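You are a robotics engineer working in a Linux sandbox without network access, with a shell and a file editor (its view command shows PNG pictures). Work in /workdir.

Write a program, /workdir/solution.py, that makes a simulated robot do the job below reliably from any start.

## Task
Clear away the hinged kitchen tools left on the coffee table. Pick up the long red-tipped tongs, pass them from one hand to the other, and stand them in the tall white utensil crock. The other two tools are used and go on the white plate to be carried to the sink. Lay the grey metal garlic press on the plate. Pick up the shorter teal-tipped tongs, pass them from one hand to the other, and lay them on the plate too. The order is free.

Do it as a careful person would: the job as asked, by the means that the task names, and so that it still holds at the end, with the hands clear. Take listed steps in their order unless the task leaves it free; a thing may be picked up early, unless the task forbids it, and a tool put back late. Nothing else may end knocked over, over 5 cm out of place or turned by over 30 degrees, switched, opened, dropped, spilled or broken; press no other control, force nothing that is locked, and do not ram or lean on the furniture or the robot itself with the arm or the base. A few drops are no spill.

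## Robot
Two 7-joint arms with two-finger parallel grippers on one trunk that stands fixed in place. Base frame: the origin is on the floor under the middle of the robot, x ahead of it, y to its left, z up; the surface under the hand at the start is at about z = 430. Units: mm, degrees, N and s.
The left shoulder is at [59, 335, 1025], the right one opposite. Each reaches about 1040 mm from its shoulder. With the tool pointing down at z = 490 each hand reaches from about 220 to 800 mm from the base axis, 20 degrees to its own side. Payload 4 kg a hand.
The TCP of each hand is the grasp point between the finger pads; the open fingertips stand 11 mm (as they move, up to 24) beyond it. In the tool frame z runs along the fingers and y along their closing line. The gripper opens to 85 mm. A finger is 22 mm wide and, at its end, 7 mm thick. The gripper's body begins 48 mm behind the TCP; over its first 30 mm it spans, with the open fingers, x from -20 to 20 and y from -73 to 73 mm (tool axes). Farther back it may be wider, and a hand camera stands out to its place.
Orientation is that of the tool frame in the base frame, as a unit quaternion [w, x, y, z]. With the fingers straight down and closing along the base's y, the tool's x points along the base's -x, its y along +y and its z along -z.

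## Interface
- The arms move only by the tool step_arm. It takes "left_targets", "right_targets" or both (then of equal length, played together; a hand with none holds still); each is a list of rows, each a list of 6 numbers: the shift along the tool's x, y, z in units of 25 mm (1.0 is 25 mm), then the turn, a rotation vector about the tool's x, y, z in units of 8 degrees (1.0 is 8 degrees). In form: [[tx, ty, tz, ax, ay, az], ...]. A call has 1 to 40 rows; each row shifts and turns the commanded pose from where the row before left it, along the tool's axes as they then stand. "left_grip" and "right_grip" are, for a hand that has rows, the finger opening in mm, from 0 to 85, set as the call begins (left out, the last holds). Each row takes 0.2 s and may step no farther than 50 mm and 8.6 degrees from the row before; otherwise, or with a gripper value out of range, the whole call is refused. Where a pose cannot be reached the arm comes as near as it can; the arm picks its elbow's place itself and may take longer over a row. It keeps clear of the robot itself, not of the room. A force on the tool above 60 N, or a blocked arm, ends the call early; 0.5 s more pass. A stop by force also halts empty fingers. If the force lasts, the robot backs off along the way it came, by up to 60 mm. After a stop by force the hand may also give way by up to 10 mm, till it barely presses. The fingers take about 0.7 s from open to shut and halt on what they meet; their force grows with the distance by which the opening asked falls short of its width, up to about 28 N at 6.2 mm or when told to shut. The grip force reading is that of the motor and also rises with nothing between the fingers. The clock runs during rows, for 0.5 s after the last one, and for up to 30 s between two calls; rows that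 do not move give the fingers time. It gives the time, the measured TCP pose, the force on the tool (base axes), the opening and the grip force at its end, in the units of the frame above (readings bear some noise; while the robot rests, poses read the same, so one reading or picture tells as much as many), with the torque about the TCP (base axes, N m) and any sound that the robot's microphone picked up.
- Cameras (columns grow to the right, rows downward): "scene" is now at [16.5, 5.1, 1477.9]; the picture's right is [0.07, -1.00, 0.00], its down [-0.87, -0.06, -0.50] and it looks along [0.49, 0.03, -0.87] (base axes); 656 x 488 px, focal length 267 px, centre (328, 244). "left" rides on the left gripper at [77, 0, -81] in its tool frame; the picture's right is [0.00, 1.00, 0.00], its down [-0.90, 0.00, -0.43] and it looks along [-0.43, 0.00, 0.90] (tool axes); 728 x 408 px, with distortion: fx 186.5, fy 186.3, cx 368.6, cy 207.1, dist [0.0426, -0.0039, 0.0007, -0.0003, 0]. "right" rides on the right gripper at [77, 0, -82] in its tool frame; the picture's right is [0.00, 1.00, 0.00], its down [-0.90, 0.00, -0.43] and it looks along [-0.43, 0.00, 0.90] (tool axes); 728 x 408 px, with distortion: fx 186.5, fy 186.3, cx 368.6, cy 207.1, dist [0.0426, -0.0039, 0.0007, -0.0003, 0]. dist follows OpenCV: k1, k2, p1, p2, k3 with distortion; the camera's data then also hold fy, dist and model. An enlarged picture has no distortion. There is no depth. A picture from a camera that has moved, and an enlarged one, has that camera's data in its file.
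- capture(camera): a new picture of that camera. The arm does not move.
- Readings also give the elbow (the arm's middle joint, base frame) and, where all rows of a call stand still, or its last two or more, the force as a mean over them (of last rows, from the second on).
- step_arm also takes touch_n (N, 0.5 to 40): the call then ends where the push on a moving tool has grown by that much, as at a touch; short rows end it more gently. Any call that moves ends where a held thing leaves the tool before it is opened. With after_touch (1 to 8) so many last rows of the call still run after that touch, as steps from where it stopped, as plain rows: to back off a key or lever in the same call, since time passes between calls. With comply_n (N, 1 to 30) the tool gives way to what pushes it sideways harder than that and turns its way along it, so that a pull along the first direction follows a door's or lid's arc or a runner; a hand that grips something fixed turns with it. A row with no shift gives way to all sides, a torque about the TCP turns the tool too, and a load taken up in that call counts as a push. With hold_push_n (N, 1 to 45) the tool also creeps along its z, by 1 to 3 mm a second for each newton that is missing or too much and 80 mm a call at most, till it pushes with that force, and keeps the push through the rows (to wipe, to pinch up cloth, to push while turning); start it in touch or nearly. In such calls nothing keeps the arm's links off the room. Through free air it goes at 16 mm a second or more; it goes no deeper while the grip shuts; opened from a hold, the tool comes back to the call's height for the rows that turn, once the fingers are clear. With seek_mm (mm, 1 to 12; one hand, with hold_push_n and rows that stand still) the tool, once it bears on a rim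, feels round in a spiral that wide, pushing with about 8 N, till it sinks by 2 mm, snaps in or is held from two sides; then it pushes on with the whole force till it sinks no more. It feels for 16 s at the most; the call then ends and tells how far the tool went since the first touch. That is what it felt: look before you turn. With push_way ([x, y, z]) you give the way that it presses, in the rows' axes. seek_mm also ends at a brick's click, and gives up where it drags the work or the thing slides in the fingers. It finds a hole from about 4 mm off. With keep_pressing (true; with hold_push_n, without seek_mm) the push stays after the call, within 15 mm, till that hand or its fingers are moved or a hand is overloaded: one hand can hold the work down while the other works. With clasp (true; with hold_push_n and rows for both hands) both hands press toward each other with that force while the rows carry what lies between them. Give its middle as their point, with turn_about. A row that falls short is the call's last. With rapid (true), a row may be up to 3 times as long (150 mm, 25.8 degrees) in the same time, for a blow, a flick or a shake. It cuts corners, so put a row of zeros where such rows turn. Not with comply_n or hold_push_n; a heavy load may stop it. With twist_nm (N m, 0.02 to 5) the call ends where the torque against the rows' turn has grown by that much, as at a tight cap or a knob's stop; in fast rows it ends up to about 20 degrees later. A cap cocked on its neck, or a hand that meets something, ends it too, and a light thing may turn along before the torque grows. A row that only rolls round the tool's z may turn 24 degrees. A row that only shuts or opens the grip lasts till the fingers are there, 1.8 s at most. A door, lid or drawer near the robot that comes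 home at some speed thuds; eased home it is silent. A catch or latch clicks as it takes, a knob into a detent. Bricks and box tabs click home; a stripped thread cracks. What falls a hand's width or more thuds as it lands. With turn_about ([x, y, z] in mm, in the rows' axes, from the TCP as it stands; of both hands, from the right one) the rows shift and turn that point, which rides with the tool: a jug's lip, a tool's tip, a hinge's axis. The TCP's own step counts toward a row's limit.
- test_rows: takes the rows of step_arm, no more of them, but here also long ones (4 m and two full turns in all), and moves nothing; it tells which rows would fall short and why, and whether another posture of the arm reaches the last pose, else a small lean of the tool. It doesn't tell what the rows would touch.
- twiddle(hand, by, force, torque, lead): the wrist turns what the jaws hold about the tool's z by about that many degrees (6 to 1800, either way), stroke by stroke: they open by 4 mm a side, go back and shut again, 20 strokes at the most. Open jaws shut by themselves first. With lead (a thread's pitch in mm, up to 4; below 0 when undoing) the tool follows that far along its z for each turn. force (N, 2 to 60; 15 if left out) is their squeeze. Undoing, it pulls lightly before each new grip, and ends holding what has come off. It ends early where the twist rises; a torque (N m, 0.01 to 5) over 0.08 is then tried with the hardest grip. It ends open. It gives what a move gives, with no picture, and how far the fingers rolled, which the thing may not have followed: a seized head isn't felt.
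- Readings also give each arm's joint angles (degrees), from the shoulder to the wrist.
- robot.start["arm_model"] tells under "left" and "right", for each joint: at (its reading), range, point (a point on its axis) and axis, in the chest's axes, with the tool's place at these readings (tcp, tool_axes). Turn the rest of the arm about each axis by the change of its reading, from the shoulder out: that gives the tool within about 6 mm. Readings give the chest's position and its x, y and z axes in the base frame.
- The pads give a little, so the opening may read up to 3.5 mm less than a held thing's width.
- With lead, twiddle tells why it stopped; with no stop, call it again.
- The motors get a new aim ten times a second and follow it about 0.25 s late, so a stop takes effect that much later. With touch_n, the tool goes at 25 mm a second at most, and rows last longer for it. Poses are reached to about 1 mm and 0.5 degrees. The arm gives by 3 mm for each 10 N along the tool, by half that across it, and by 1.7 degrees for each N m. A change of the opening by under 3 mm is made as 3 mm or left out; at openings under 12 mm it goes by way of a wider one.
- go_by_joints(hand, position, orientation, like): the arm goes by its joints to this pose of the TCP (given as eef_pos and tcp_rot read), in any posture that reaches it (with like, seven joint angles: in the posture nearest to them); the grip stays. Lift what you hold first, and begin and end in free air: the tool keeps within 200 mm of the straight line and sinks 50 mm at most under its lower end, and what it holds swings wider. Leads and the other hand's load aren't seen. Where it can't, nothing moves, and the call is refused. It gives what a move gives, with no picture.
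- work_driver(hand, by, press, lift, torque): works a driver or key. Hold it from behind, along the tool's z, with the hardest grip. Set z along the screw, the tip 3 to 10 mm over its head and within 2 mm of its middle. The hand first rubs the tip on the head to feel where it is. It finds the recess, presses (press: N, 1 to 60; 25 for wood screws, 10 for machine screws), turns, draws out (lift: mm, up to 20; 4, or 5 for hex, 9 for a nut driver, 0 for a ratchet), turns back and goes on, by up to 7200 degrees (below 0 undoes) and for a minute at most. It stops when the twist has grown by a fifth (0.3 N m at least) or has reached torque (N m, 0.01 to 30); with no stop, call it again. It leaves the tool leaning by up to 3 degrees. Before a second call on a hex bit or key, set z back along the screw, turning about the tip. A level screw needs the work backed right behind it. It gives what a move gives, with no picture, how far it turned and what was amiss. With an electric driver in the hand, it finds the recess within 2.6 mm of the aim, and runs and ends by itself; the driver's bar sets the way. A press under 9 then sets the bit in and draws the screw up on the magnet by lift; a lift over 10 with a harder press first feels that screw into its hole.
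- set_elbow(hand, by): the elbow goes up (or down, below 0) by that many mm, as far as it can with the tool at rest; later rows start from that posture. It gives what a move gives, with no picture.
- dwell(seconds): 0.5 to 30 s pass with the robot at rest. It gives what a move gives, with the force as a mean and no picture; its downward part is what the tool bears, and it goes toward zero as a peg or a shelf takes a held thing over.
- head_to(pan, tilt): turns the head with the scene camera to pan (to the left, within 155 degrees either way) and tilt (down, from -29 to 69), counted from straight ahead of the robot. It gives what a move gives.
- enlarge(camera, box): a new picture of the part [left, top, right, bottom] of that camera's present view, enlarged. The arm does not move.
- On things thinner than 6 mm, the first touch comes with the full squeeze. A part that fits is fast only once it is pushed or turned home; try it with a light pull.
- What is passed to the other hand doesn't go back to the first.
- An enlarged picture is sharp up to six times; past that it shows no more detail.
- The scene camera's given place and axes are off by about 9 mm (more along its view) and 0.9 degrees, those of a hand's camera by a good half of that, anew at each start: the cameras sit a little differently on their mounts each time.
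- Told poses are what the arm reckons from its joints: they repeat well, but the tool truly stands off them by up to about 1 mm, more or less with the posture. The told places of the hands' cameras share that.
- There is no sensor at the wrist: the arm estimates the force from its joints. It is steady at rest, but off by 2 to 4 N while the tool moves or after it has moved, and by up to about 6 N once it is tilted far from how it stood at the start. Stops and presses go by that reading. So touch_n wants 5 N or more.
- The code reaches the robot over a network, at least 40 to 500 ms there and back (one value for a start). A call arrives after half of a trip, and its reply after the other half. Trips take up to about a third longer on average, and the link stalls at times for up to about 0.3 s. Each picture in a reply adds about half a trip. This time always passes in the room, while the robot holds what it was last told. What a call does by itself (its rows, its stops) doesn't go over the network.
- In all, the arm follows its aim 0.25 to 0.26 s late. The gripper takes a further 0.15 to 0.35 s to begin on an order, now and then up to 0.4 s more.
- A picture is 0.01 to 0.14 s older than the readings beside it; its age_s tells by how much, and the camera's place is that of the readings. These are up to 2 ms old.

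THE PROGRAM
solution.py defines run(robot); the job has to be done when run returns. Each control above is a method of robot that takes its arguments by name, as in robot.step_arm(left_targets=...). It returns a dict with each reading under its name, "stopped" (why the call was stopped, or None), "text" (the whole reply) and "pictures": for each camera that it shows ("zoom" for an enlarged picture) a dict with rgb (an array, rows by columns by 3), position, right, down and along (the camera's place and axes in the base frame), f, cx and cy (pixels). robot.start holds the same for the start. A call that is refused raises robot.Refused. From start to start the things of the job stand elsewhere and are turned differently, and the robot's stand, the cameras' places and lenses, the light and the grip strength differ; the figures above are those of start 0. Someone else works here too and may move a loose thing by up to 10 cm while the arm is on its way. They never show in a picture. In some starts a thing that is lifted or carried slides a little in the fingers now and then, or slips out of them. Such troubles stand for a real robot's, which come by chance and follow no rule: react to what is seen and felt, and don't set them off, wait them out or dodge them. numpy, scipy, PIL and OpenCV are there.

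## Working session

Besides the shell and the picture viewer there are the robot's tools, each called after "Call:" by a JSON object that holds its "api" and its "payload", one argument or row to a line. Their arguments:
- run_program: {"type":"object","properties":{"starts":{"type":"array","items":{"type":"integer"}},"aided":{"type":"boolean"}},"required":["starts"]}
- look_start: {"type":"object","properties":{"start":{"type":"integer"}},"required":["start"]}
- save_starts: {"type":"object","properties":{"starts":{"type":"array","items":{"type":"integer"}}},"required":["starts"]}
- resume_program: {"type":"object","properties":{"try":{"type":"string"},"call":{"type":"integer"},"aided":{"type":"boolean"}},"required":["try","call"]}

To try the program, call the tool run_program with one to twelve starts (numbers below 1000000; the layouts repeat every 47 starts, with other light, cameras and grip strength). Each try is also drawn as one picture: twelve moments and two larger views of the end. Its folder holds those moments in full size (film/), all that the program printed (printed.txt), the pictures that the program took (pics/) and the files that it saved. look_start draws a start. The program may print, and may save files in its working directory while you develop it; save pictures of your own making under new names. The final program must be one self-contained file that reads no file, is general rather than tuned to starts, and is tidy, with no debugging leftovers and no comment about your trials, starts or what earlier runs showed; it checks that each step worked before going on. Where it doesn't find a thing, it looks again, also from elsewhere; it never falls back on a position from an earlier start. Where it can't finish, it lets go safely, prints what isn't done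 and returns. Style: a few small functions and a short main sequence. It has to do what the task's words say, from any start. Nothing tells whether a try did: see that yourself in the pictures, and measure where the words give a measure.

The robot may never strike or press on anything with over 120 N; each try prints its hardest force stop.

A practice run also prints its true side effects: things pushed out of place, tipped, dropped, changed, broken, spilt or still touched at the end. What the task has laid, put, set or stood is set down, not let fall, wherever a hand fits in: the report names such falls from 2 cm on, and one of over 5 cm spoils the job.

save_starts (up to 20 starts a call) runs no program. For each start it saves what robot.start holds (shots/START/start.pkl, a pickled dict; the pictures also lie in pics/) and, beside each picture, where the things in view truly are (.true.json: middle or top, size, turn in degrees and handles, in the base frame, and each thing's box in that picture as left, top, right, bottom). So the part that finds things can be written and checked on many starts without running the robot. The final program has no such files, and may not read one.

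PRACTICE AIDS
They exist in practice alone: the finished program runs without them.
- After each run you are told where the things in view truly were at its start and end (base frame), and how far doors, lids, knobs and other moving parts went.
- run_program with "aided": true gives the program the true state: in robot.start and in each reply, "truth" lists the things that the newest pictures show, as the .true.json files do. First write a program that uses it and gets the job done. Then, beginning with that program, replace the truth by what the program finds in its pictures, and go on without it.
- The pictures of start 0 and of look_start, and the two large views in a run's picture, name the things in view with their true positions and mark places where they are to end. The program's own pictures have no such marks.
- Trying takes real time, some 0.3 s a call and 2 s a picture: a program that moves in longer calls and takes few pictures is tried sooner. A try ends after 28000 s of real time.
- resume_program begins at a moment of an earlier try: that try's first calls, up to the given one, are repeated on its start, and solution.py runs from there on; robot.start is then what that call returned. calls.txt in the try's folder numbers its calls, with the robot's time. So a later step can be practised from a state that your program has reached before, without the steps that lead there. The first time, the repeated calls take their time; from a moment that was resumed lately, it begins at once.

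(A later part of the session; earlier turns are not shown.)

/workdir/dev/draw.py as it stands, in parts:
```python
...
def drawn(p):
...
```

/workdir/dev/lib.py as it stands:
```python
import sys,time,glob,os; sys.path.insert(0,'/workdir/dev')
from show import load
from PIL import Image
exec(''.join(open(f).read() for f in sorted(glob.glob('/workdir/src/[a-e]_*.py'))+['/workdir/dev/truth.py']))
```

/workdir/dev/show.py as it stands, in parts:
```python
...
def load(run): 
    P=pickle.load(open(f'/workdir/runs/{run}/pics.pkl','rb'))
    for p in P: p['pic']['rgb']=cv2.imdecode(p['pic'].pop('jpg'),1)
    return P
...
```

Call:
{"api": "run_program", "payload": {
  "starts": [21,0,7,15,1,4,5,8],
  "aided": true
}}

```text
start 21: the program ran to its end; ended at 360 s after 201 calls; force stops 0; side effects: none; picture: runs/012_start21/film.png
truly, at the start (base frame, mm): kitchen tongs middle [774.0, 154.0, 439.0], turned -87.0 degrees; utensil crock middle [798.0, 4.0, 515.0], turned 46.0 degrees; garlic press middle [606.0, -25.0, 442.0], turned -67.0 degrees; serving plate middle [820.0, -257.0, 442.0], turned -94.0 degrees; pastry tongs middle [725.0, 253.0, 439.0], turned 86.0 degrees
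truly, at the end (base frame, mm): kitchen tongs middle [784.0, -23.0, 557.0], turned 124.0 degrees; utensil crock middle [798.0, 4.0, 515.0], turned 47.0 degrees; garlic press middle [823.0, -288.0, 453.0], turned -86.0 degrees; serving plate middle [819.0, -257.0, 442.0], turned -94.0 degrees; pastry tongs middle [825.0, -213.0, 461.0], turned -101.0 degrees; book Country Kitchens middle [640.0, 475.0, 442.0], turned 84.0 degrees
truly, parts that move: garlic press lever turns from 0 (shut) to 150 (open) degrees: -0 at the start, -0 to -0 on the way, -0 at the end; kitchen tongs arm turns from 0 (shut) to 14 (open) degrees: -0 at the start, -0 to 13.5 on the way, -0 at the end; pastry tongs arm turns from 0 (shut) to 14 (open) degrees: -0 at the start, -0 to 13.5 on the way, -0 at the end
the garlic press slipped out of the right hand
no way to grip the teal tongs
it found no way there; nothing moved
All three tools are cleared away.

start 0: the program ran to its end; ended at 488 s after 309 calls; force stops 0; side effects: none; picture: runs/012_start0/film.png
truly, at the start (base frame, mm): kitchen tongs middle [689.0, 161.0, 439.0], turned 111.0 degrees; utensil crock middle [870.0, -4.0, 515.0], turned -73.0 degrees; garlic press middle [676.0, -44.0, 442.0], turned -107.0 degrees; serving plate middle [549.0, -264.0, 442.0], turned -87.0 degrees; pastry tongs middle [507.0, 40.0, 439.0], turned -94.0 degrees; kitchen tongs arm middle [674.0, 194.0, 439.0], turned to -0.0 degrees (shut 0.0, open 14.0)
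truly, at the end (base frame, mm): kitchen tongs middle [856.0, -30.0, 557.0], turned 124.0 degrees; utensil crock middle [870.0, -4.0, 515.0], turned -73.0 degrees; garlic press middle [539.0, -273.0, 452.0], turned 60.0 degrees; serving plate middle [549.0, -264.0, 442.0], turned -87.0 degrees; pastry tongs middle [611.0, 65.0, 439.0], turned 180.0 degrees; book Country Kitchens middle [629.0, 460.0, 442.0], turned 84.0 degrees; garlic press lever middle [520.0, -260.0, 452.0], turned to -0.0 degrees (shut 0.0, open 150.0)
truly, parts that move: kitchen tongs arm turns from 0 (shut) to 14 (open) degrees: -0 at the start, -0 to 13.5 on the way, -0 at the end; garlic press lever turns from 0 (shut) to 150 (open) degrees: -0 at the start, -0 to -0 on the way, -0 at the end; pastry tongs arm turns from 0 (shut) to 14 (open) degrees: -0 at the start, -0 to 13.5 on the way, -0 at the end
no way to lay the teal tongs down
the teal tongs slipped out of the left hand
Not done: teal tongs

start 7: the program ran to its end; ended at 308 s after 173 calls; force stops 0; side effects: none; picture: runs/012_start7/film.png
truly, at the start (base frame, mm): kitchen tongs middle [705.0, 168.0, 439.0], turned 0.0 degrees; utensil crock middle [878.0, 30.0, 515.0], turned 34.0 degrees; garlic press middle [556.0, -202.0, 442.0], turned 52.0 degrees; serving plate middle [791.0, -234.0, 442.0], turned -98.0 degrees; pastry tongs middle [630.0, 224.0, 439.0], turned -5.0 degrees; garlic press lever middle [570.0, -213.0, 457.0], turned to -0.0 degrees (shut 0.0, open 150.0)
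truly, at the end (base frame, mm): kitchen tongs middle [858.0, 8.0, 557.0], turned 111.0 degrees; utensil crock middle [878.0, 30.0, 515.0], turned 34.0 degrees; garlic press middle [783.0, -240.0, 450.0], turned 13.0 degrees; serving plate middle [791.0, -234.0, 442.0], turned -98.0 degrees; pastry tongs middle [798.0, -275.0, 460.0], turned -73.0 degrees; book Country Kitchens middle [640.0, 453.0, 442.0], turned 84.0 degrees
truly, parts that move: garlic press lever turns from 0 (shut) to 150 (open) degrees: -0 at the start, -0 to -0 on the way, -0 at the end; kitchen tongs arm turns from 0 (shut) to 14 (open) degrees: -0 at the start, -0 to 13.5 on the way, -0 at the end; pastry tongs arm turns from 0 (shut) to 14 (open) degrees: -0 at the start, -0 to 13.5 on the way, -0 at the end
the plate is not where it was
All three tools are cleared away.

start 15: the program ran to its end; ended at 1052 s after 577 calls; force stops 0; side effects: none; picture: runs/012_start15/film.png
truly, at the start (base frame, mm): kitchen tongs middle [705.0, 235.0, 439.0], turned 0.0 degrees; utensil crock middle [950.0, -137.0, 515.0], turned 87.0 degrees; garlic press middle [865.0, 75.0, 442.0], turned 47.0 degrees; serving plate middle [593.0, -138.0, 442.0], turned -1.0 degrees; pastry tongs middle [549.0, 241.0, 439.0], turned -59.0 degrees; pastry tongs arm middle [566.0, 218.0, 439.0], turned to -0.0 degrees (shut 0.0, open 14.0); kitchen tongs arm middle [740.0, 237.0, 439.0], turned to -0.0 degrees (shut 0.0, open 14.0)
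truly, at the end (base frame, mm): kitchen tongs middle [582.0, 138.0, 439.0], turned -88.0 degrees; utensil crock middle [950.0, -137.0, 515.0], turned 87.0 degrees; garlic press middle [596.0, -120.0, 451.0], turned 99.0 degrees; serving plate middle [593.0, -138.0, 442.0], turned -1.0 degrees; pastry tongs middle [599.0, -188.0, 461.0], turned -82.0 degrees; book Country Kitchens middle [640.0, 520.0, 442.0], turned 84.0 degrees; pastry tongs arm middle [605.0, -216.0, 462.0], turned to -0.0 degrees (shut 0.0, open 14.0)
truly, parts that move: pastry tongs arm turns from 0 (shut) to 14 (open) degrees: -0 at the start, -0 to 13.5 on the way, -0 at the end; kitchen tongs arm turns from 0 (shut) to 14 (open) degrees: -0 at the start, -0 to 13.5 on the way, -0 at the end; garlic press lever turns from 0 (shut) to 150 (open) degrees: -0 at the start, -0 to -0 on the way, -0 at the end
the plate is not where it was
the plate is not where it was
the plate is not where it was
the crock is not where it was
the crock is not where it was
the crock is not where it was
the plate is not where it was
the crock is not where it was
the crock is not where it was
the crock is not where it was
the crock is not where it was
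Not done: teal tongs, red tongs

start 1: the program ran to its end; ended at 225 s after 125 calls; force stops 0; side effects: none; picture: runs/012_start1/film.png
truly, at the start (base frame, mm): kitchen tongs middle [629.0, 226.0, 439.0], turned -172.0 degrees; utensil crock middle [914.0, 154.0, 515.0], turned 10.0 degrees; garlic press middle [611.0, 51.0, 442.0], turned 90.0 degrees; serving plate middle [699.0, -190.0, 442.0], turned -31.0 degrees; pastry tongs middle [729.0, 322.0, 439.0], turned 177.0 degrees; kitchen tongs arm middle [595.0, 219.0, 439.0], turned to -0.0 degrees (shut 0.0, open 14.0); pastry tongs arm middle [700.0, 321.0, 439.0], turned to -0.0 degrees (shut 0.0, open 14.0)
truly, at the end (base frame, mm): kitchen tongs middle [897.0, 129.0, 557.0], turned 118.0 degrees; utensil crock middle [914.0, 154.0, 515.0], turned 10.0 degrees; garlic press middle [692.0, -161.0, 453.0], turned 102.0 degrees; serving plate middle [699.0, -190.0, 442.0], turned -31.0 degrees; pastry tongs middle [704.0, -209.0, 459.0], turned -76.0 degrees; book Country Kitchens middle [590.0, 551.0, 442.0], turned 84.0 degrees; succulent middle [800.0, 541.0, 482.0], turned 0.0 degrees
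truly, parts that move: kitchen tongs arm turns from 0 (shut) to 14 (open) degrees: -0 at the start, -0 to 13.5 on the way, -0 at the end; pastry tongs arm turns from 0 (shut) to 14 (open) degrees: -0 at the start, -0 to 13.5 on the way, -0 at the end; garlic press lever turns from 0 (shut) to 150 (open) degrees: -0 at the start, -0 to -0 on the way, -0 at the end
All three tools are cleared away.

start 4: the program ran to its end; ended at 222 s after 129 calls; force stops 0; side effects: none; picture: runs/012_start4/film.png
truly, at the start (base frame, mm): kitchen tongs middle [605.0, 212.0, 439.0], turned 0.0 degrees; utensil crock middle [823.0, 152.0, 515.0], turned 177.0 degrees; garlic press middle [592.0, 17.0, 442.0], turned 78.0 degrees; serving plate middle [791.0, -242.0, 442.0], turned -49.0 degrees; pastry tongs middle [476.0, 221.0, 439.0], turned 157.0 degrees; garlic press lever middle [610.0, 13.0, 457.0], turned to -0.0 degrees (shut 0.0, open 150.0)
truly, at the end (base frame, mm): kitchen tongs middle [808.0, 127.0, 557.0], turned 121.0 degrees; utensil crock middle [823.0, 152.0, 515.0], turned 177.0 degrees; garlic press middle [786.0, -212.0, 453.0], turned 96.0 degrees; serving plate middle [791.0, -242.0, 442.0], turned -49.0 degrees; pastry tongs middle [796.0, -267.0, 459.0], turned -83.0 degrees; book Country Kitchens middle [540.0, 497.0, 442.0], turned 84.0 degrees; succulent middle [750.0, 487.0, 482.0], turned 0.0 degrees
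truly, parts that move: garlic press lever turns from 0 (shut) to 150 (open) degrees: -0 at the start, -0 to -0 on the way, -0 at the end; pastry tongs arm turns from 0 (shut) to 14 (open) degrees: -0 at the start, -0 to 13.5 on the way, -0 at the end; kitchen tongs arm turns from 0 (shut) to 14 (open) degrees: -0 at the start, -0 to 13.5 on the way, -0 at the end
All three tools are cleared away.

start 5: the program ran to its end; ended at 832 s after 390 calls; force stops 0; side effects: none; picture: runs/012_start5/film.png
truly, at the start (base frame, mm): kitchen tongs middle [670.0, 152.0, 439.0], turned -11.0 degrees; utensil crock middle [922.0, 103.0, 515.0], turned 11.0 degrees; garlic press middle [573.0, -58.0, 442.0], turned -79.0 degrees; serving plate middle [842.0, -234.0, 442.0], turned 6.0 degrees; pastry tongs middle [520.0, 124.0, 439.0], turned 130.0 degrees; book Country Kitchens middle [645.0, 460.0, 442.0], turned 84.0 degrees
truly, at the end (base frame, mm): kitchen tongs middle [595.0, 49.0, 439.0], turned -6.0 degrees; utensil crock middle [922.0, 103.0, 515.0], turned 11.0 degrees; garlic press middle [837.0, -203.0, 453.0], turned 96.0 degrees; serving plate middle [842.0, -234.0, 442.0], turned 5.0 degrees; pastry tongs middle [835.0, -255.0, 459.0], turned -83.0 degrees; book Country Kitchens middle [645.0, 460.0, 442.0], turned 84.0 degrees
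truly, parts that move: garlic press lever turns from 0 (shut) to 150 (open) degrees: -0 at the start, -0 to -0 on the way, -0 at the end; pastry tongs arm turns from 0 (shut) to 14 (open) degrees: -0 at the start, -0 to 13.5 on the way, -0 at the end; kitchen tongs arm turns from 0 (shut) to 14 (open) degrees: -0 at the start, -0 to 13.5 on the way, -0 at the end
the plate is not where it was
the plate is not where it was
the crock is not where it was
the crock is not where it was
the crock is not where it was
the crock is not where it was
the crock is not where it was
the crock is not where it was
the crock is not where it was
Not done: red tongs

start 8: the program ran to its end; ended at 204 s after 125 calls; force stops 0; side effects: none; picture: runs/012_start8/film.png
truly, at the start (base frame, mm): kitchen tongs middle [636.0, 238.0, 439.0], turned 18.0 degrees; utensil crock middle [810.0, 96.0, 515.0], turned 80.0 degrees; garlic press middle [610.0, -9.0, 442.0], turned -84.0 degrees; serving plate middle [555.0, -214.0, 442.0], turned 113.0 degrees; pastry tongs middle [481.0, 180.0, 439.0], turned -149.0 degrees
truly, at the end (base frame, mm): kitchen tongs middle [791.0, 74.0, 557.0], turned 111.0 degrees; utensil crock middle [810.0, 96.0, 515.0], turned 80.0 degrees; garlic press middle [566.0, -241.0, 453.0], turned -77.0 degrees; serving plate middle [555.0, -214.0, 442.0], turned 113.0 degrees; pastry tongs middle [541.0, -167.0, 461.0], turned -82.0 degrees; book Country Kitchens middle [538.0, 510.0, 442.0], turned 84.0 degrees; garlic press lever middle [547.0, -245.0, 466.0], turned to -0.0 degrees (shut 0.0, open 150.0); succulent middle [748.0, 500.0, 482.0], turned 0.0 degrees; pastry tongs arm middle [547.0, -195.0, 458.0],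 turned to -0.0 degrees (shut 0.0, open 14.0)
truly, parts that move: kitchen tongs arm turns from 0 (shut) to 14 (open) degrees: -0 at the start, -0 to 13.5 on the way, -0 at the end; pastry tongs arm turns from 0 (shut) to 14 (open) degrees: -0 at the start, -0 to 13.5 on the way, -0 at the end; garlic press lever turns from 0 (shut) to 150 (open) degrees: -0 at the start, -0 to 0.1 on the way, -0 at the end
All three tools are cleared away.
```

```bash
cd /workdir && sh dev/sum.sh 012
```

```text
== 012_start0
   AGAIN pla 0.33 moved 10 err -5,-10
   27 follow<release<lay<clear_away MOVED[garlic press [547, -304, 457]->[539, -273, 452] y60 t97]
   >>> no way to lay the teal tongs down
   127 follow<try_route<travel<pass_over SLIDE kitl [-130, -1, 19, 0]->[-129, 0, 33, -2]
   LOAD 0.67 slid 25 hinge [-128.    0.   43.] a-3
   STOCK scene 0.38 0.84 0.72 0.84 0.53 0.76 0.18 | red up tea -0,-3,0 gar -1,5,-144 pla 3,-8 cro 2,0 | tall [[884, 241], [846,
   178 follow<try_route<travel<lay  4 (left hand): the held thing left the tool; the commanded pose i
   >>> the teal tongs slipped out of the left hand
   STOCK scene 0.38 0.81 0.72 0.84 0.53 0.75 0.18 | red up tea -2,2,0 gar -3,15,33 pla 1,0 cro 0,6 | tall [[883, 248], [845, 46
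   STOCK scene 0.36 0.90 0.74 0.86 0.53 0.75 0.18 | red up tea -2,5,3 gar -1,13,-144 pla 3,0 cro 2,6 | tall [[884, 249], [847, 
   216 follow<try_route<travel<approach MOVED[pastry tongs [612, 62, 439]->[571, 97, 439] y-168 t1]
   AGAIN tea 0.67 moved 58 err 7,-1,-3
   218 feasible<try_route<travel<approach MOVED[pastry tongs [569, 98, 439]->[550, 116, 439] y-162 t1]
   AGAIN tea 0.69 moved 40 err 2,1,-1
   STOCK scene 0.37 0.90 0.73 0.86 0.52 0.76 0.18 | red up tea 0,-1,3 gar 1,9,33 pla 5,-6 cro 4,0 | tall [[887, 243], [849, 457
   STOCK scene 0.37 0.90 0.72 0.86 0.52 0.76 0.17 | red up tea 0,0,3 gar 1,9,33 pla 5,-6 cro 4,0 | tall [[886, 243], [849, 457]
   STOCK scene 0.37 0.89 0.73 0.86 0.52 0.75 0.18 | red up tea 5,0,0 gar 5,9,33 pla 7,-6 cro 6,0 | tall [[889, 243], [851, 457]
   STOCK scene 0.37 0.90 0.73 0.86 0.52 0.75 0.18 | red up tea 3,0,0 gar 1,9,33 pla 5,-6 cro 4,0 | tall [[886, 243], [849, 457]
   >>> Not done: teal tongs
== 012_start1
   45 follow<try_route<travel<pass_over SLIDE pasl [-121, -1, 19, 0]->[-120, -1, 32, -6]
   65 follow<try_route<travel<lay SLIDE garr [106, -61, 150, -140]->[114, -62, 124, -139]
== 012_start15
   AGAIN gar 0.78 moved 3 err -5,12,0
   AGAIN pla 0.22 moved None err -3,7
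   >>> the plate is not where it was
   AGAIN pla 0.28 moved 20 err 11,-5
   72 follow<release<lay<clear_away MOVED[garlic press [595, -116, 453]->[595, -120, 451] y99 t12]
   LOAD 0.78 slid 21 hinge [-125.    0.   29.] a3
   101 grip<pass_over<clear_away SLIDE pasl [-120, 6, 19, 0]->[-121, 0, 19, 0]
   AGAIN pla 0.20 moved None err -9,0
   >>> the plate is not where it was
   AGAIN tea 0.58 moved 9 err -15,-5,-1
   AGAIN tea 0.47 moved 11 err -5,-7,1
   AGAIN pla 0.28 moved 24 err -3,-24
   136 follow<try_route<travel<lay SLIDE garr [135, -55, 64, -177]->[124, -80, 39, -177]
   AGAIN tea 0.42 moved 4 err -15,-4,-2
   AGAIN tea 0.34 moved 7 err -11,-6,0
   155 follow<pick<clear_away SLIDE garr [129, -84, 17, -177]->[130, -85, 58, -177]
   157 follow<try_route<travel<lay SLIDE garr [130, -85, 58, -177]->[139, -57, 66, -177]
   AGAIN pla 0.30 moved 26 err -5,-26
   160 follow<try_route<travel<lay SLIDE garr [139, -57, 66, -177]->[126, -83, 65, -177]
   AGAIN pla 0.22 moved None err -5,-26
   >>> the plate is not where it was
   AGAIN cro 0.23 moved None err -2,3
   >>> the crock is not where it was
   AGAIN red 0.74 moved 20 err 19,3,-0
   AGAIN red 0.70 moved 2 err 17,3,-0
   AGAIN cro 0.22 moved None err 16,10
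   >>> the crock is not where it was
   AGAIN red 0.72 moved 9 err 19,6,-1
   AGAIN red 0.72 moved 2 err 17,6,-1
   AGAIN cro 0.23 moved None err 18,13
   >>> the crock is not where it was
   AGAIN tea 0.59 moved 34 err -13,2,-0
   AGAIN tea 0.46 moved 6 err -8,-1,-0
   AGAIN tea 0.65 moved 6 err -15,-5,1
   AGAIN tea 0.48 moved 8 err -7,-5,1
   AGAIN pla 0.29 moved 23 err -3,-24
   314 follow<try_route<travel<lay SLIDE garr [133, -55, 66, -177]->[124, -80, 39, -177]
   AGAIN tea 0.41 moved 6 err -14,-4,-2
   AGAIN tea 0.34 moved 7 err -10,-6,0
   333 follow<pick<clear_away SLIDE garr [127, -85, 17, -177]->[128, -85, 59, -177]
   335 follow<try_route<travel<lay SLIDE garr [128, -85, 59, -177]->[140, -56, 65, -177]
   AGAIN pla 0.30 moved 25 err -3,-25
   338 follow<try_route<travel<lay SLIDE garr [140, -56, 65, -177]->[123, -82, 65, -177]
   AGAIN pla 0.24 moved None err -3,-25
   >>> the plate is not where it was
   AGAIN red 0.71 moved 33 err 12,13,0
   AGAIN red 0.70 moved 3 err 15,13,0
   383 follow<try_route<travel<stand SLIDE kitr [47, -2, 4, 160]->[46, -2, 1, 156]
   AGAIN cro 0.25 moved None err 13,20
   >>> the crock is not where it was
   AGAIN red 0.75 moved 16 err 26,4,-1
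   AGAIN red 0.70 moved 8 err 18,5,-1
   AGAIN cro 0.24 moved None err 23,10
   >>> the crock is not where it was
   AGAIN tea 0.61 moved 39 err -13,-6,1
   AGAIN tea 0.46 moved 4 err -9,-6,1
   AGAIN pla 0.28 moved 22 err -3,-24
   444 follow<try_route<travel<lay SLIDE garr [130, -55, 65, -177]->[124, -80, 39, -177]
   AGAIN tea 0.41 moved 8 err -15,-6,-2
   AGAIN tea 0.33 moved 6 err -13,-7,0
   463 follow<pick<clear_away SLIDE garr [138, -84, 15, -177]->[138, -85, 60, -177]
   AGAIN tea 0.60 moved 4 err -16,-5,0
   AGAIN tea 0.48 moved 6 err -10,-5,0
   AGAIN pla 0.27 moved 24 err -3,-24
   489 follow<try_route<travel<lay SLIDE garr [135, -55, 65, -177]->[123, -79, 39, -177]
   AGAIN red 0.71 moved 36 err 17,5,-1
   AGAIN red 0.70 moved 0.0 err 17,5,-1
   AGAIN cro 0.23 moved None err 13,13
   >>> the crock is not where it was
   AGAIN red 0.49 moved 2 err -7,-6,-1
   AGAIN red 0.70 moved 27 err 12,13,0
   AGAIN red 0.69 moved 0.0 err 12,13,0
   AGAIN cro 0.24 moved None err 12,19
   >>> the crock is not where it was
   >>> Not done: teal tongs, red tongs
== 012_start21
   21 follow<try_route<travel<lay  5 (right hand): the held thing left the tool; the commanded pose  heard: thud  MOVED[garlic press [607, -27, 487]->[627, -25, 442] y-63 t0]
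   >>> the garlic press slipped out of the right hand
   58 follow<try_route<travel<approach MOVED[pastry tongs [725, 253, 439]->[718, 314, 439] y84 t1]
   AGAIN tea 0.73 moved 63 err 0,-1,0
   >>> no way to grip the teal tongs
   118 follow<try_route<travel<lay SLIDE garr [-21, 84, 60, 30]->[-17, 83, 32, 30]
   160 follow<try_route<travel<pass_over SLIDE kitl [-130, 0, 18, 0]->[-130, 0, 26, -1]
   REFUSED go_by_joints swing<park<free_hands it found no way there; nothing moved
   >>> it found no way there; nothing moved
== 012_start4
   2 feasible<try_route<park<free_hands infeasible
   46 follow<try_route<travel<pass_over SLIDE pasl [-119, 0, 19, 0]->[-118, 0, 27, -3]
   66 follow<try_route<travel<lay SLIDE garr [99, -65, 146, -140]->[110, -67, 122, -140]
   82 follow<try_route<travel<approach MOVED[kitchen tongs [605, 212, 439]->[607, 153, 439] y6 t1]
   83 approach<pick<clear_away MOVED[kitchen tongs [607, 153, 439]->[608, 127, 439] y8 t1]
   AGAIN red 0.77 moved 91 err 1,-5,0
   109 follow<try_route<travel<stand SLIDE kitr [23, 1, 3, 146]->[20, 0, 4, 141]
== 012_start5
   2 feasible<try_route<park<free_hands infeasible
   AGAIN pla 0.25 moved None err -4,1
   >>> the plate is not where it was
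   39 follow<try_route<travel<approach MOVED[garlic press [601, 0, 442]->[555, -14, 442] y7 t0]
   40 approach<pick<clear_away MOVED[garlic press [555, -14, 442]->[505, -31, 442] y19 t0]
   AGAIN gar 0.70 moved 120 err 11,5,1
   AGAIN pla 0.28 moved 2 err -4,4
   AGAIN pla 0.23 moved None err 2,7
   >>> the plate is not where it was
   AGAIN pla 0.30 moved 9 err -6,-2
   119 follow<try_route<travel<lay SLIDE garr [48, -59, 108, -144]->[71, -62, 90, -145]
   AGAIN red 0.63 moved 16 err -2,-12,0
   AGAIN cro 0.17 moved None err -8,-10
   >>> the crock is not where it was
   AGAIN red 0.59 moved 4 err 4,12,1
   AGAIN cro 0.18 moved None err -2,11
   >>> the crock is not where it was
   AGAIN cro 0.16 moved None err -4,9
   >>> the crock is not where it was
   AGAIN red 0.60 moved 6 err 2,12,0
   AGAIN cro 0.16 moved None err -2,9
   >>> the crock is not where it was
   AGAIN cro 0.17 moved None err -0,9
   >>> the crock is not where it was
   AGAIN cro 0.17 moved None err -2,11
   >>> the crock is not where it was
   AGAIN cro 0.16 moved None err -4,9
   >>> the crock is not where it was
   >>> Not done: red tongs
== 012_start7
   AGAIN pla 0.28 moved 16 err -9,-8
   27 follow<release<lay<clear_away MOVED[garlic press [781, -272, 457]->[783, -240, 450] y13 t90]
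   AGAIN pla 0.23 moved None err -3,4
   >>> the plate is not where it was
   100 follow<try_route<travel<approach MOVED[pastry tongs [590, 59, 439]->[549, 23, 439] y1 t1]
   AGAIN tea 0.48 moved 53 err 4,-5,-1
   AGAIN pla 0.30 moved 16 err -3,-16
== 012_start8
   65 follow<try_route<travel<lay SLIDE garr [-27, 70, 56, 30]->[-14, 71, 35, 30]
```

```bash
cd /workdir && python3 - <<'E'
exec(open('/workdir/dev/draw.py').read().split("if __name__")[0])
ims=[]
for run,key,k in [('012_start15','lay',0),('012_start5','lay',0),('012_start7','lay',0),('012_start15','lay',3),('012_start15','watch',1),('012_start5','watch',1)]:
    P=[p for p in load(run) if p['who'].startswith(key) or (key=='watch' and 'watch' in p['who'])]; ims.append(drawn(P[k]))
Image.fromarray(np.vstack([np.hstack(ims[i:i+2]) for i in range(0,6,2)])).save('/workdir/dev/m.png')
E
```

```text
(no output)
```

View /workdir/dev/m.png

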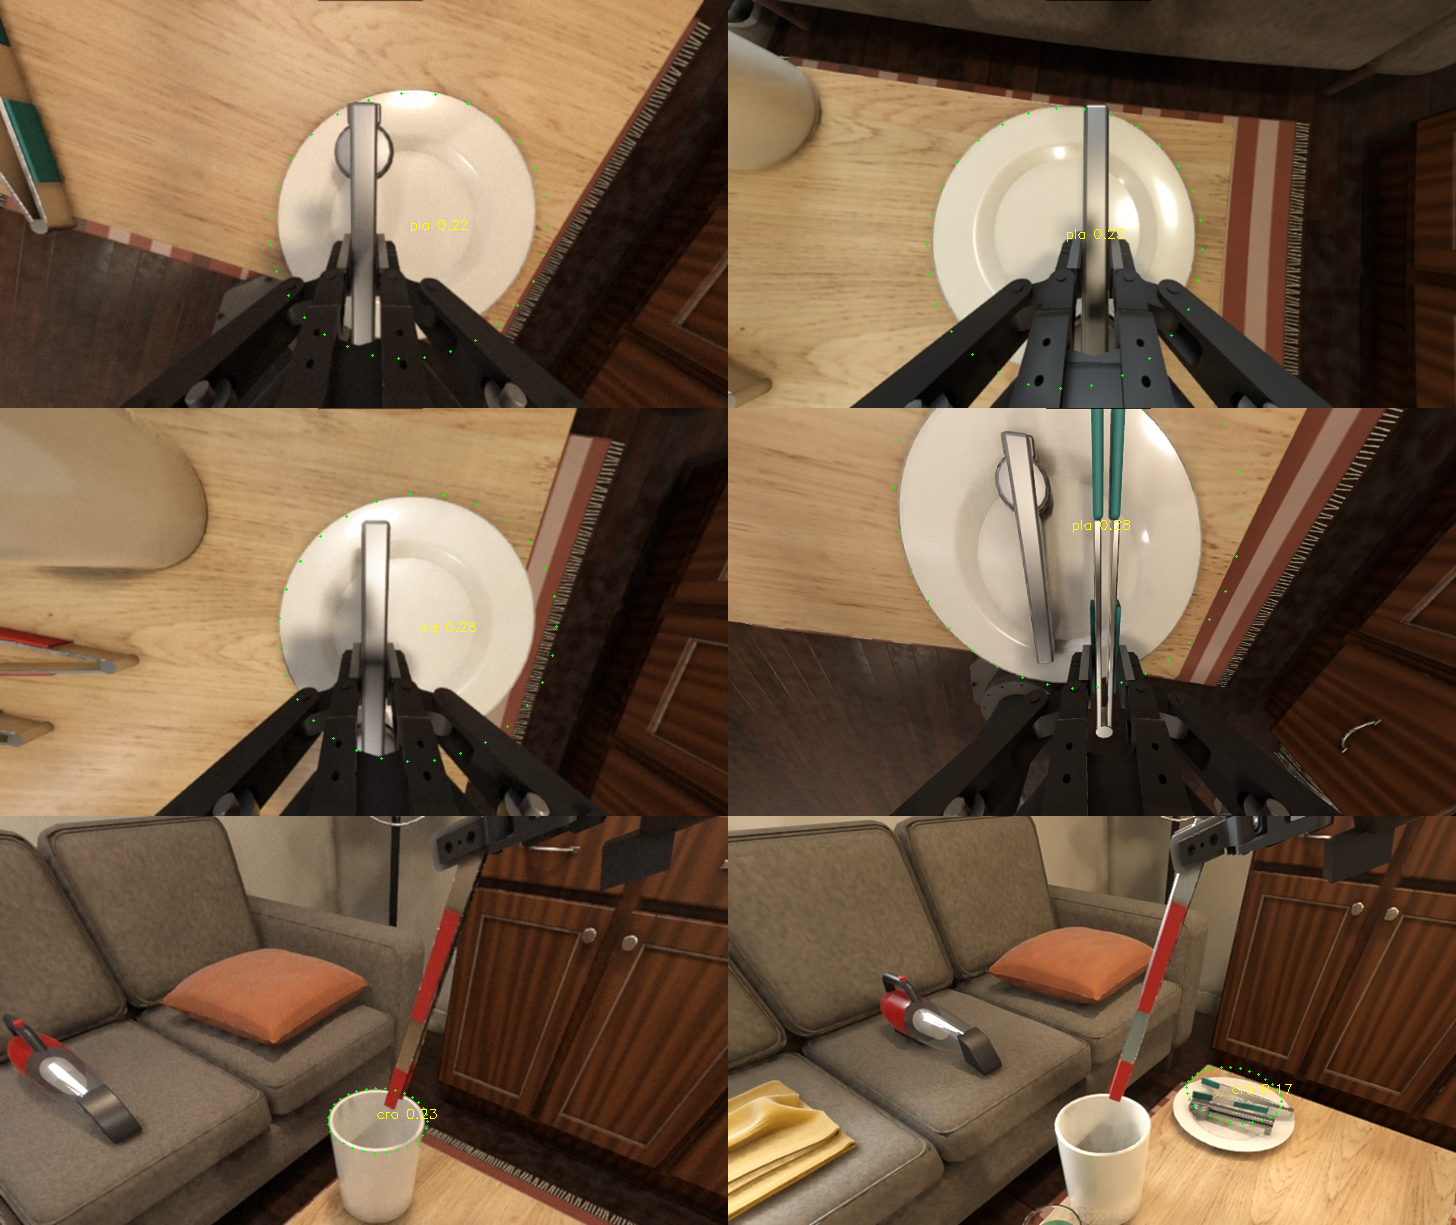

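```bash
cd /workdir && ls && ls dev runs 2>/dev/null | head -80 && wc -l src/*.py && cat src/a_head.py src/b_see.py
```

```text
dev
old
pics
runs
shots
solution.py
src
start0
dev:
base.py
build.sh
cl.py
col.py
common.py
cue.py
draw.py
ed.py
ev.py
fp.py
hooks.py
kin0.py
lay.py
lib.py
m.png
m1.png
mont.py
o.py
plancheck.py
show.py
sum.sh
tile.py
truth.py
wrap.py

runs:
002_start1
005_start2
006_start2
007_start2
008_start2
009_start2
010_start0
010_start14
010_start15
010_start21
010_start32
010_start35
010_start6
010_start7
011_start21
011_start25
011_start3
011_start32
012_start0
012_start1
012_start15
012_start21
012_start4
012_start5
012_start7
012_start8
  170 src/a_head.py
  138 src/b_see.py
  134 src/c_motion.py
   80 src/d_look.py
  300 src/e_job.py
  822 total
"""Clear the hinged kitchen tools off the coffee table.

The garlic press is laid on the plate. Each pair of tongs is picked up by one hand and passed to
the other, which lays the teal pair on the plate and stands the red pair in the crock.

Lengths are in mm, angles in degrees and poses are 4 x 4 matrices in the base frame. A tool's own
frame has its origin under the hinge, x along the tool and z up.
"""
from collections import Counter, namedtuple
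from itertools import product

import cv2
import numpy as np
from numpy.linalg import inv, norm
from scipy.spatial import ConvexHull
from scipy.spatial.transform import Rotation

TABLE = 430.0
SIDE = {"left": 1, "right": -1}
OTHER = {"left": "right", "right": "left"}
RED, TEAL, PRESS, PLATE, CROCK = "red tongs", "teal tongs", "garlic press", "plate", "crock"
LENGTH = {RED: 259, TEAL: 201, PRESS: 172}
HEIGHT = {RED: 18, TEAL: 18, PRESS: 31, PLATE: 24, CROCK: 170}
RADIUS = {PLATE: 125, CROCK: 66}
HOME = {PRESS: PLATE, TEAL: PLATE, RED: CROCK}
ABOVE_TABLE = {PRESS: 10, TEAL: 20, RED: 24}  # when lying on the plate
SPREAD = np.tan(np.radians(7))  # of each arm of the open tongs
FINGERTIP = 24.5  # beyond the TCP
REACH = 722  # from shoulder to wrist, with the elbow still a little bent
DOWN = np.diag([1.0, -1.0, -1.0, 1.0])


class Setback(Exception):
    """A step did not work; the table has to be looked at again."""


# ---------------------------------------------------------------- geometry

def frame(x=0, y=0, z=0, yaw=0, roll=0, pitch=0):
    pose = np.eye(4)
    pose[:3, :3] = Rotation.from_euler("ZXY", [yaw, roll, pitch], degrees=True).as_matrix()
    pose[:3, 3] = x, y, z
    return pose


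def numbers(pose):
    """The arguments of frame() that give this pose."""
    return np.r_[pose[:3, 3], Rotation.from_matrix(pose[:3, :3]).as_euler("ZXY", degrees=True)]


def raised(pose, by):
    return frame(z=by) @ pose


def placed(pose, points):
    """Points of a frame in base coordinates; further columns are kept."""
    points = np.array(points, float)
    points[:, :3] = points[:, :3] @ pose[:3, :3].T + pose[:3, 3]
    return points


def middle(name, pose):
    return pose @ frame(LENGTH.get(name, 0) / 2)


def apart(name, pose, other):
    """How far the ends of a thing at one pose are from its ends at another."""
    ends = [(0, 0, 0), (LENGTH.get(name, 0), 0, 0)]
    return norm(placed(pose, ends) - placed(other, ends), axis=1).max()


def wrap(angle):
    return (angle + 180) % 360 - 180


def shoulder(hand):
    return np.array([60.0, 332.0 * SIDE[hand], 1025.0])


def bearing(hand, pose):
    """The direction from a shoulder to a pose, seen from above."""
    x, y, _ = pose[:3, 3] - shoulder(hand)
    return np.degrees(np.arctan2(y, x))


def twist(hand, pose):
    """How far the hand is turned from the middle of its wrist's range."""
    return wrap(numbers(pose @ DOWN)[3] - bearing(hand, pose) + 15 * SIDE[hand])


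def strain(hand, pose):
    """How awkward a hand pose is for the arm; infinite where it is out of reach."""
    stretch = norm(pose[:3, 3] - 309.5 * pose[:3, 2] - shoulder(hand))
    if not 300 < stretch < REACH:
        return np.inf
    return max(0, (stretch - 690) / 7, (450 - stretch) / 35) ** 2 + max(0, abs(twist(hand, pose)) - 120) / 4


def hand_balls(opening):
    """Spheres (x, y, z, radius) that cover the hand, in its tool frame."""
    y = opening / 2
    finger = [(-6, y + 4, 19, 5), (6, y + 4, 19, 5), (0, y + 7, 2, 10), (0, y + 16, -25, 17),
              (0, 55, -65, 22), (55, 25, -155, 28)]
    body = [(0, 0, -70, 30), (0, 0, -120, 42), (0, 0, -180, 42), (0, 0, -240, 45),
            (0, 0, -310, 52), (-42, 0, -105, 27), (82, 0, -100, 22)]
    return np.array(finger + [(x, -y, z, r) for x, y, z, r in finger] + body, float)


def half_width(tool, along):
    return 8.0 + 0 * along if tool == PRESS else 7.5 + SPREAD * along


def tool_balls(tool, held=False):
    """Spheres that cover a tool in its own frame; held tongs are squeezed shut."""
    along = np.linspace(0, LENGTH[tool], 24)
    if tool == PRESS:
        return np.array([(x, 0, 16, 16 if 15 < x < 35 else 9) for x in along])
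    if held:
        return np.array([(x, 0, 9, 10) for x in along])
    return np.array([(x, side * (half_width(tool, x) - 4), 9, 4) for x in along for side in (1, -1)])


def posts(world, without=()):
    """What stands on the table, as upright cylinders (x, y, top, radius)."""
    rows = [world["clutter"]]
    for name in HEIGHT:
        if name in world and name not in without:
            shape = placed(world[name], tool_balls(name) if name in LENGTH else [(0, 0, 0, RADIUS[name])])
            shape[:, 2] = world[name][2, 3] + HEIGHT[name]
            rows.append(shape)
    return np.vstack(rows)


def gaps(balls, cylinders):
    """Sideways and upward distances from each sphere's centre to each cylinder."""
    aside = norm(balls[:, None, :2] - cylinders[:, :2], axis=2) - cylinders[:, 3]
    return aside, balls[:, 2:3] - cylinders[:, 2]


def clearance(balls, cylinders):
    aside, above = gaps(balls, cylinders)
    distance = np.hypot(np.maximum(aside, 0), np.maximum(above, 0))
    return np.min(distance - balls[:, 3:], initial=100)


def lift_to_clear(balls, cylinders, margin=30):
    """How far the spheres must rise to pass over the table and the cylinders near them."""
    aside, above = gaps(balls, cylinders)
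    near = aside - balls[:, 3:] < margin + 5
    lowest = min(np.min((above - balls[:, 3:])[near], initial=margin),
                 np.min(balls[:, 2] - balls[:, 3]) - TABLE)
    return max(0, margin - lowest)


def beyond_table(edges, points):
    """How far points are outside the table's edges; negative inside."""
    return np.max(points[..., :2] @ edges[:, :2].T + edges[:, 2], axis=-1)


def off_plate(world, tool):
    """How far from the plate's middle the tool's farthest point lies."""
    if PLATE not in world or tool not in world:
        return np.inf
    return norm(placed(world[tool], tool_balls(tool))[:, :2] - world[PLATE][:2, 3], axis=1).max()


def is_home(world, tool):
    if tool == RED:
        return RED in world and world[RED][2, 3] > TABLE + HEIGHT[CROCK]
    return off_plate(world, tool) < RADIUS[PLATE] + 10


# ---------------------------------------------------------------- finding things in pictures

CELL = 2.0  # of a picture laid flat on a plane
SLEEVE = {RED: 203, TEAL: 157}  # where the coloured tips begin
PAD = {RED: (52, 142), TEAL: (41, 111)}  # the coloured pads on the outside of the arms
SEEN_AT = {RED: 9, TEAL: 9, PRESS: 25, PLATE: 23, CROCK: 170}  # the height of the outline
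AREA = frame(690, 100, TABLE), 360, 520  # the middle and half sizes of what is searched


def project(picture, points):
    offset = points - picture["position"]
    depth = np.maximum(offset @ picture["along"], 1)
    x, y = offset @ picture["right"] / depth, offset @ picture["down"] / depth
    k1, k2 = picture.get("dist", (0, 0))[:2]
    square = np.minimum(x * x + y * y, 8)
    scale = picture["f"] * (1 + k1 * square + k2 * square ** 2)
    return np.stack([x * scale + picture["cx"], y * scale + picture["cy"]], axis=-1)


def cells(half_x, half_y):
    return np.meshgrid(*(CELL * np.arange(-(half // CELL), half // CELL + 1) for half in (half_x, half_y)))


def cell_places(plane, half_x, half_y):
    return np.dstack(cells(half_x, half_y)) @ plane[:3, :2].T + plane[:3, 3]


def flatten(picture, plane, half_x, half_y):
    """The picture laid on the x-y plane of a frame, and where that plane is in view."""
    pixels = project(picture, cell_places(plane, half_x, half_y)).astype(np.float32)
    in_view = ((pixels >= 0) & (pixels < picture["rgb"].shape[1::-1])).all(axis=2)
    return cv2.remap(picture["rgb"], pixels, None, cv2.INTER_LINEAR, borderMode=cv2.BORDER_REPLICATE), in_view


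def tones(rgb):
    """Redness, yellowness and brightness, as logarithms."""
    r, g, b = np.log(rgb.astype(np.float32) + 12).transpose(2, 0, 1)
    return r - g, g - b, (r + g + b) / 3


def cues(name, rgb):
    """Maps from 0 to 1 of what sets a thing apart from its surroundings."""
    if name in RADIUS:
        blue = np.log(rgb[..., 2].astype(np.float32) + 12)
        return [np.clip(0.5 + (blue - cv2.GaussianBlur(blue, (0, 0), 4)) / 0.12, 0, 1)]
    red, yellow, bright = tones(rgb)
    redder, yellower, brighter = np.subtract((red, yellow, bright), tones(cv2.medianBlur(rgb, 35)))
    odd = np.clip(norm([redder, yellower, brighter / 2], axis=0) / 0.1 - 0.5, 0, 1)
    if name == PRESS:
        return [odd * np.clip(3 - 12 * np.hypot(red, yellow), 0, 1)]
    if name == RED:
        return [np.clip(np.minimum(redder - 0.1, red - yellow - 0.15) / 0.2, 0, 1), odd]
    return [np.clip(np.minimum(-redder - 0.05, np.minimum(yellow, 0) - red) / 0.15, 0, 1), odd]


def top_view(name, x, y):
    """For each cue, where it must show and where it must not, around a thing's middle."""
    if name in RADIUS:
        out = np.hypot(x, y) - RADIUS[name]
        if name == PLATE:
            return [(abs(out + 5) < 3, abs(out - 5) < 3)]
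        return [(abs(out + 2.5) < 2, abs(abs(out + 2.5) - 8) < 2)]
    beyond, along = abs(x) - LENGTH[name] / 2, x + LENGTH[name] / 2
    if name == PRESS:
        out = np.minimum(np.maximum(abs(y) - 7, beyond), np.hypot(along - 26, y) - 13)
        return [(out < 0, (abs(out - 15) < 3) | (abs(beyond - 7) < 5) & (abs(y) < 8))]
    aside = abs(abs(y) - half_width(name, along) + 3)
    arms, ends = (aside < 3) & (beyond < 0), (aside < 4) & (abs(beyond - 14) < 10)
    around = (abs(aside - 15) < 2) & (beyond < 0)
    tips = arms & (along > SLEEVE[name])
    return [(tips, (around | ends | arms & ~tips) & (along > PAD[name][1] + 10)), (arms, around | ends)]


def side_view(name, x, y):
    """Like top_view, for tongs seen from the side."""
    beyond, along = abs(x) - LENGTH[name] / 2, x + LENGTH[name] / 2
    arm, ends = (abs(y) < 7) & (beyond < 0), (abs(y) < 7) & (abs(beyond - 14) < 10)
    around = (abs(abs(y) - 20) < 3) & (beyond < 0)
    colour = arm & ((along > SLEEVE[name]) | (along > PAD[name][0]) & (along < PAD[name][1]))
    return [(colour, around | ends | arm & ~colour), (arm, around | ends)]


def match(picture, name, view, plane, half_x, half_y, turns, allowed=True):
    """The best fit of a view on a plane, within a range of its origin: (score, middle)."""
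    size = RADIUS.get(name, LENGTH.get(name, 0) / 2) + 24
    x, y = cells(size, size)
    rgb, in_view = flatten(picture, plane, half_x + x.max(), half_y + x.max())
    seen = np.dstack([(cue - 0.5) * in_view for cue in cues(name, rgb)]).astype(np.float32)
    best = -np.inf, None
    for turn in turns:
        c, s = np.cos(np.radians(turn)), np.sin(np.radians(turn))
        masks = view(name, c * x + s * y, c * y - s * x)
        weights = np.dstack([yes / yes.sum() - no / no.sum() for yes, no in masks]) / len(masks)
        scores = cv2.matchTemplate(seen, weights.astype(np.float32), cv2.TM_CCORR)
        _, score, _, spot = cv2.minMaxLoc(cv2.GaussianBlur(scores, (0, 0), 1) * allowed)
        if score > best[0]:
            best = score, plane @ frame(*CELL * (spot - np.array(scores.shape[::-1]) // 2), yaw=turn)
    return best


def find(picture, name, edges, around, half_x, half_y, turns=range(0, 360, 3)):
    """The best fit of a thing whose middle is near a level frame: (score, pose).

    The rug's pale stripes look much like the press, which is therefore sought only over the table.
    """
    plane = raised(around, SEEN_AT[name])
    allowed = name != PRESS or beyond_table(edges, cell_places(plane, half_x, half_y)) < 35
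    score, seen = match(picture, name, top_view, plane, half_x, half_y, turns if name in LENGTH else [0], allowed)
    return score, seen @ frame(-LENGTH.get(name, 0) / 2, 0, -SEEN_AT[name])


def find_edges(picture):
    """The edges of the table top, which is the largest light patch, as lines (x, y, offset)."""
    rgb, in_view = flatten(picture, *AREA)
    bright = tones(cv2.medianBlur(rgb, 35))[2]
    light = (bright > np.percentile(bright[in_view], 70) - 0.33) & in_view
    labels = cv2.connectedComponents(cv2.morphologyEx(np.uint8(light), cv2.MORPH_OPEN, np.ones((31, 31))))[1]
    top = labels == np.bincount(labels[labels > 0], minlength=1).argmax()
    return ConvexHull(cv2.boxPoints(cv2.minAreaRect(np.float32(cell_places(*AREA)[top][:, :2])))).equations


def find_clutter(picture, edges):
    """Green things that are wider than tongs, as cylinders: large ones lie flat, small ones stand."""
    area, half_x, half_y = AREA
    rows, places = [np.zeros((0, 4))], cell_places(*AREA)[..., :2]
    for height, flat in ((24, True), (55, False)):
        rgb, in_view = flatten(picture, raised(area, height), half_x, half_y)
        red = cv2.GaussianBlur(tones(rgb)[0], (0, 0), 2)
        green = (red < np.median(red[beyond_table(edges, places) < 0]) - 0.23) & in_view
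        count, labels = cv2.connectedComponents(cv2.morphologyEx(np.uint8(green), cv2.MORPH_OPEN, np.ones((11, 11))))
        for patch in (labels == label for label in range(1, count)):
            if flat and patch.sum() * CELL ** 2 > 10000:
                rows += [(*place, TABLE + height, 9) for place in places[::7, ::7][patch[::7, ::7]]]
            elif not flat and patch.sum() * CELL ** 2 <= 10000:
                rows.append((*places[patch].mean(axis=0), TABLE + 100, 45))
    return np.vstack(rows)
```

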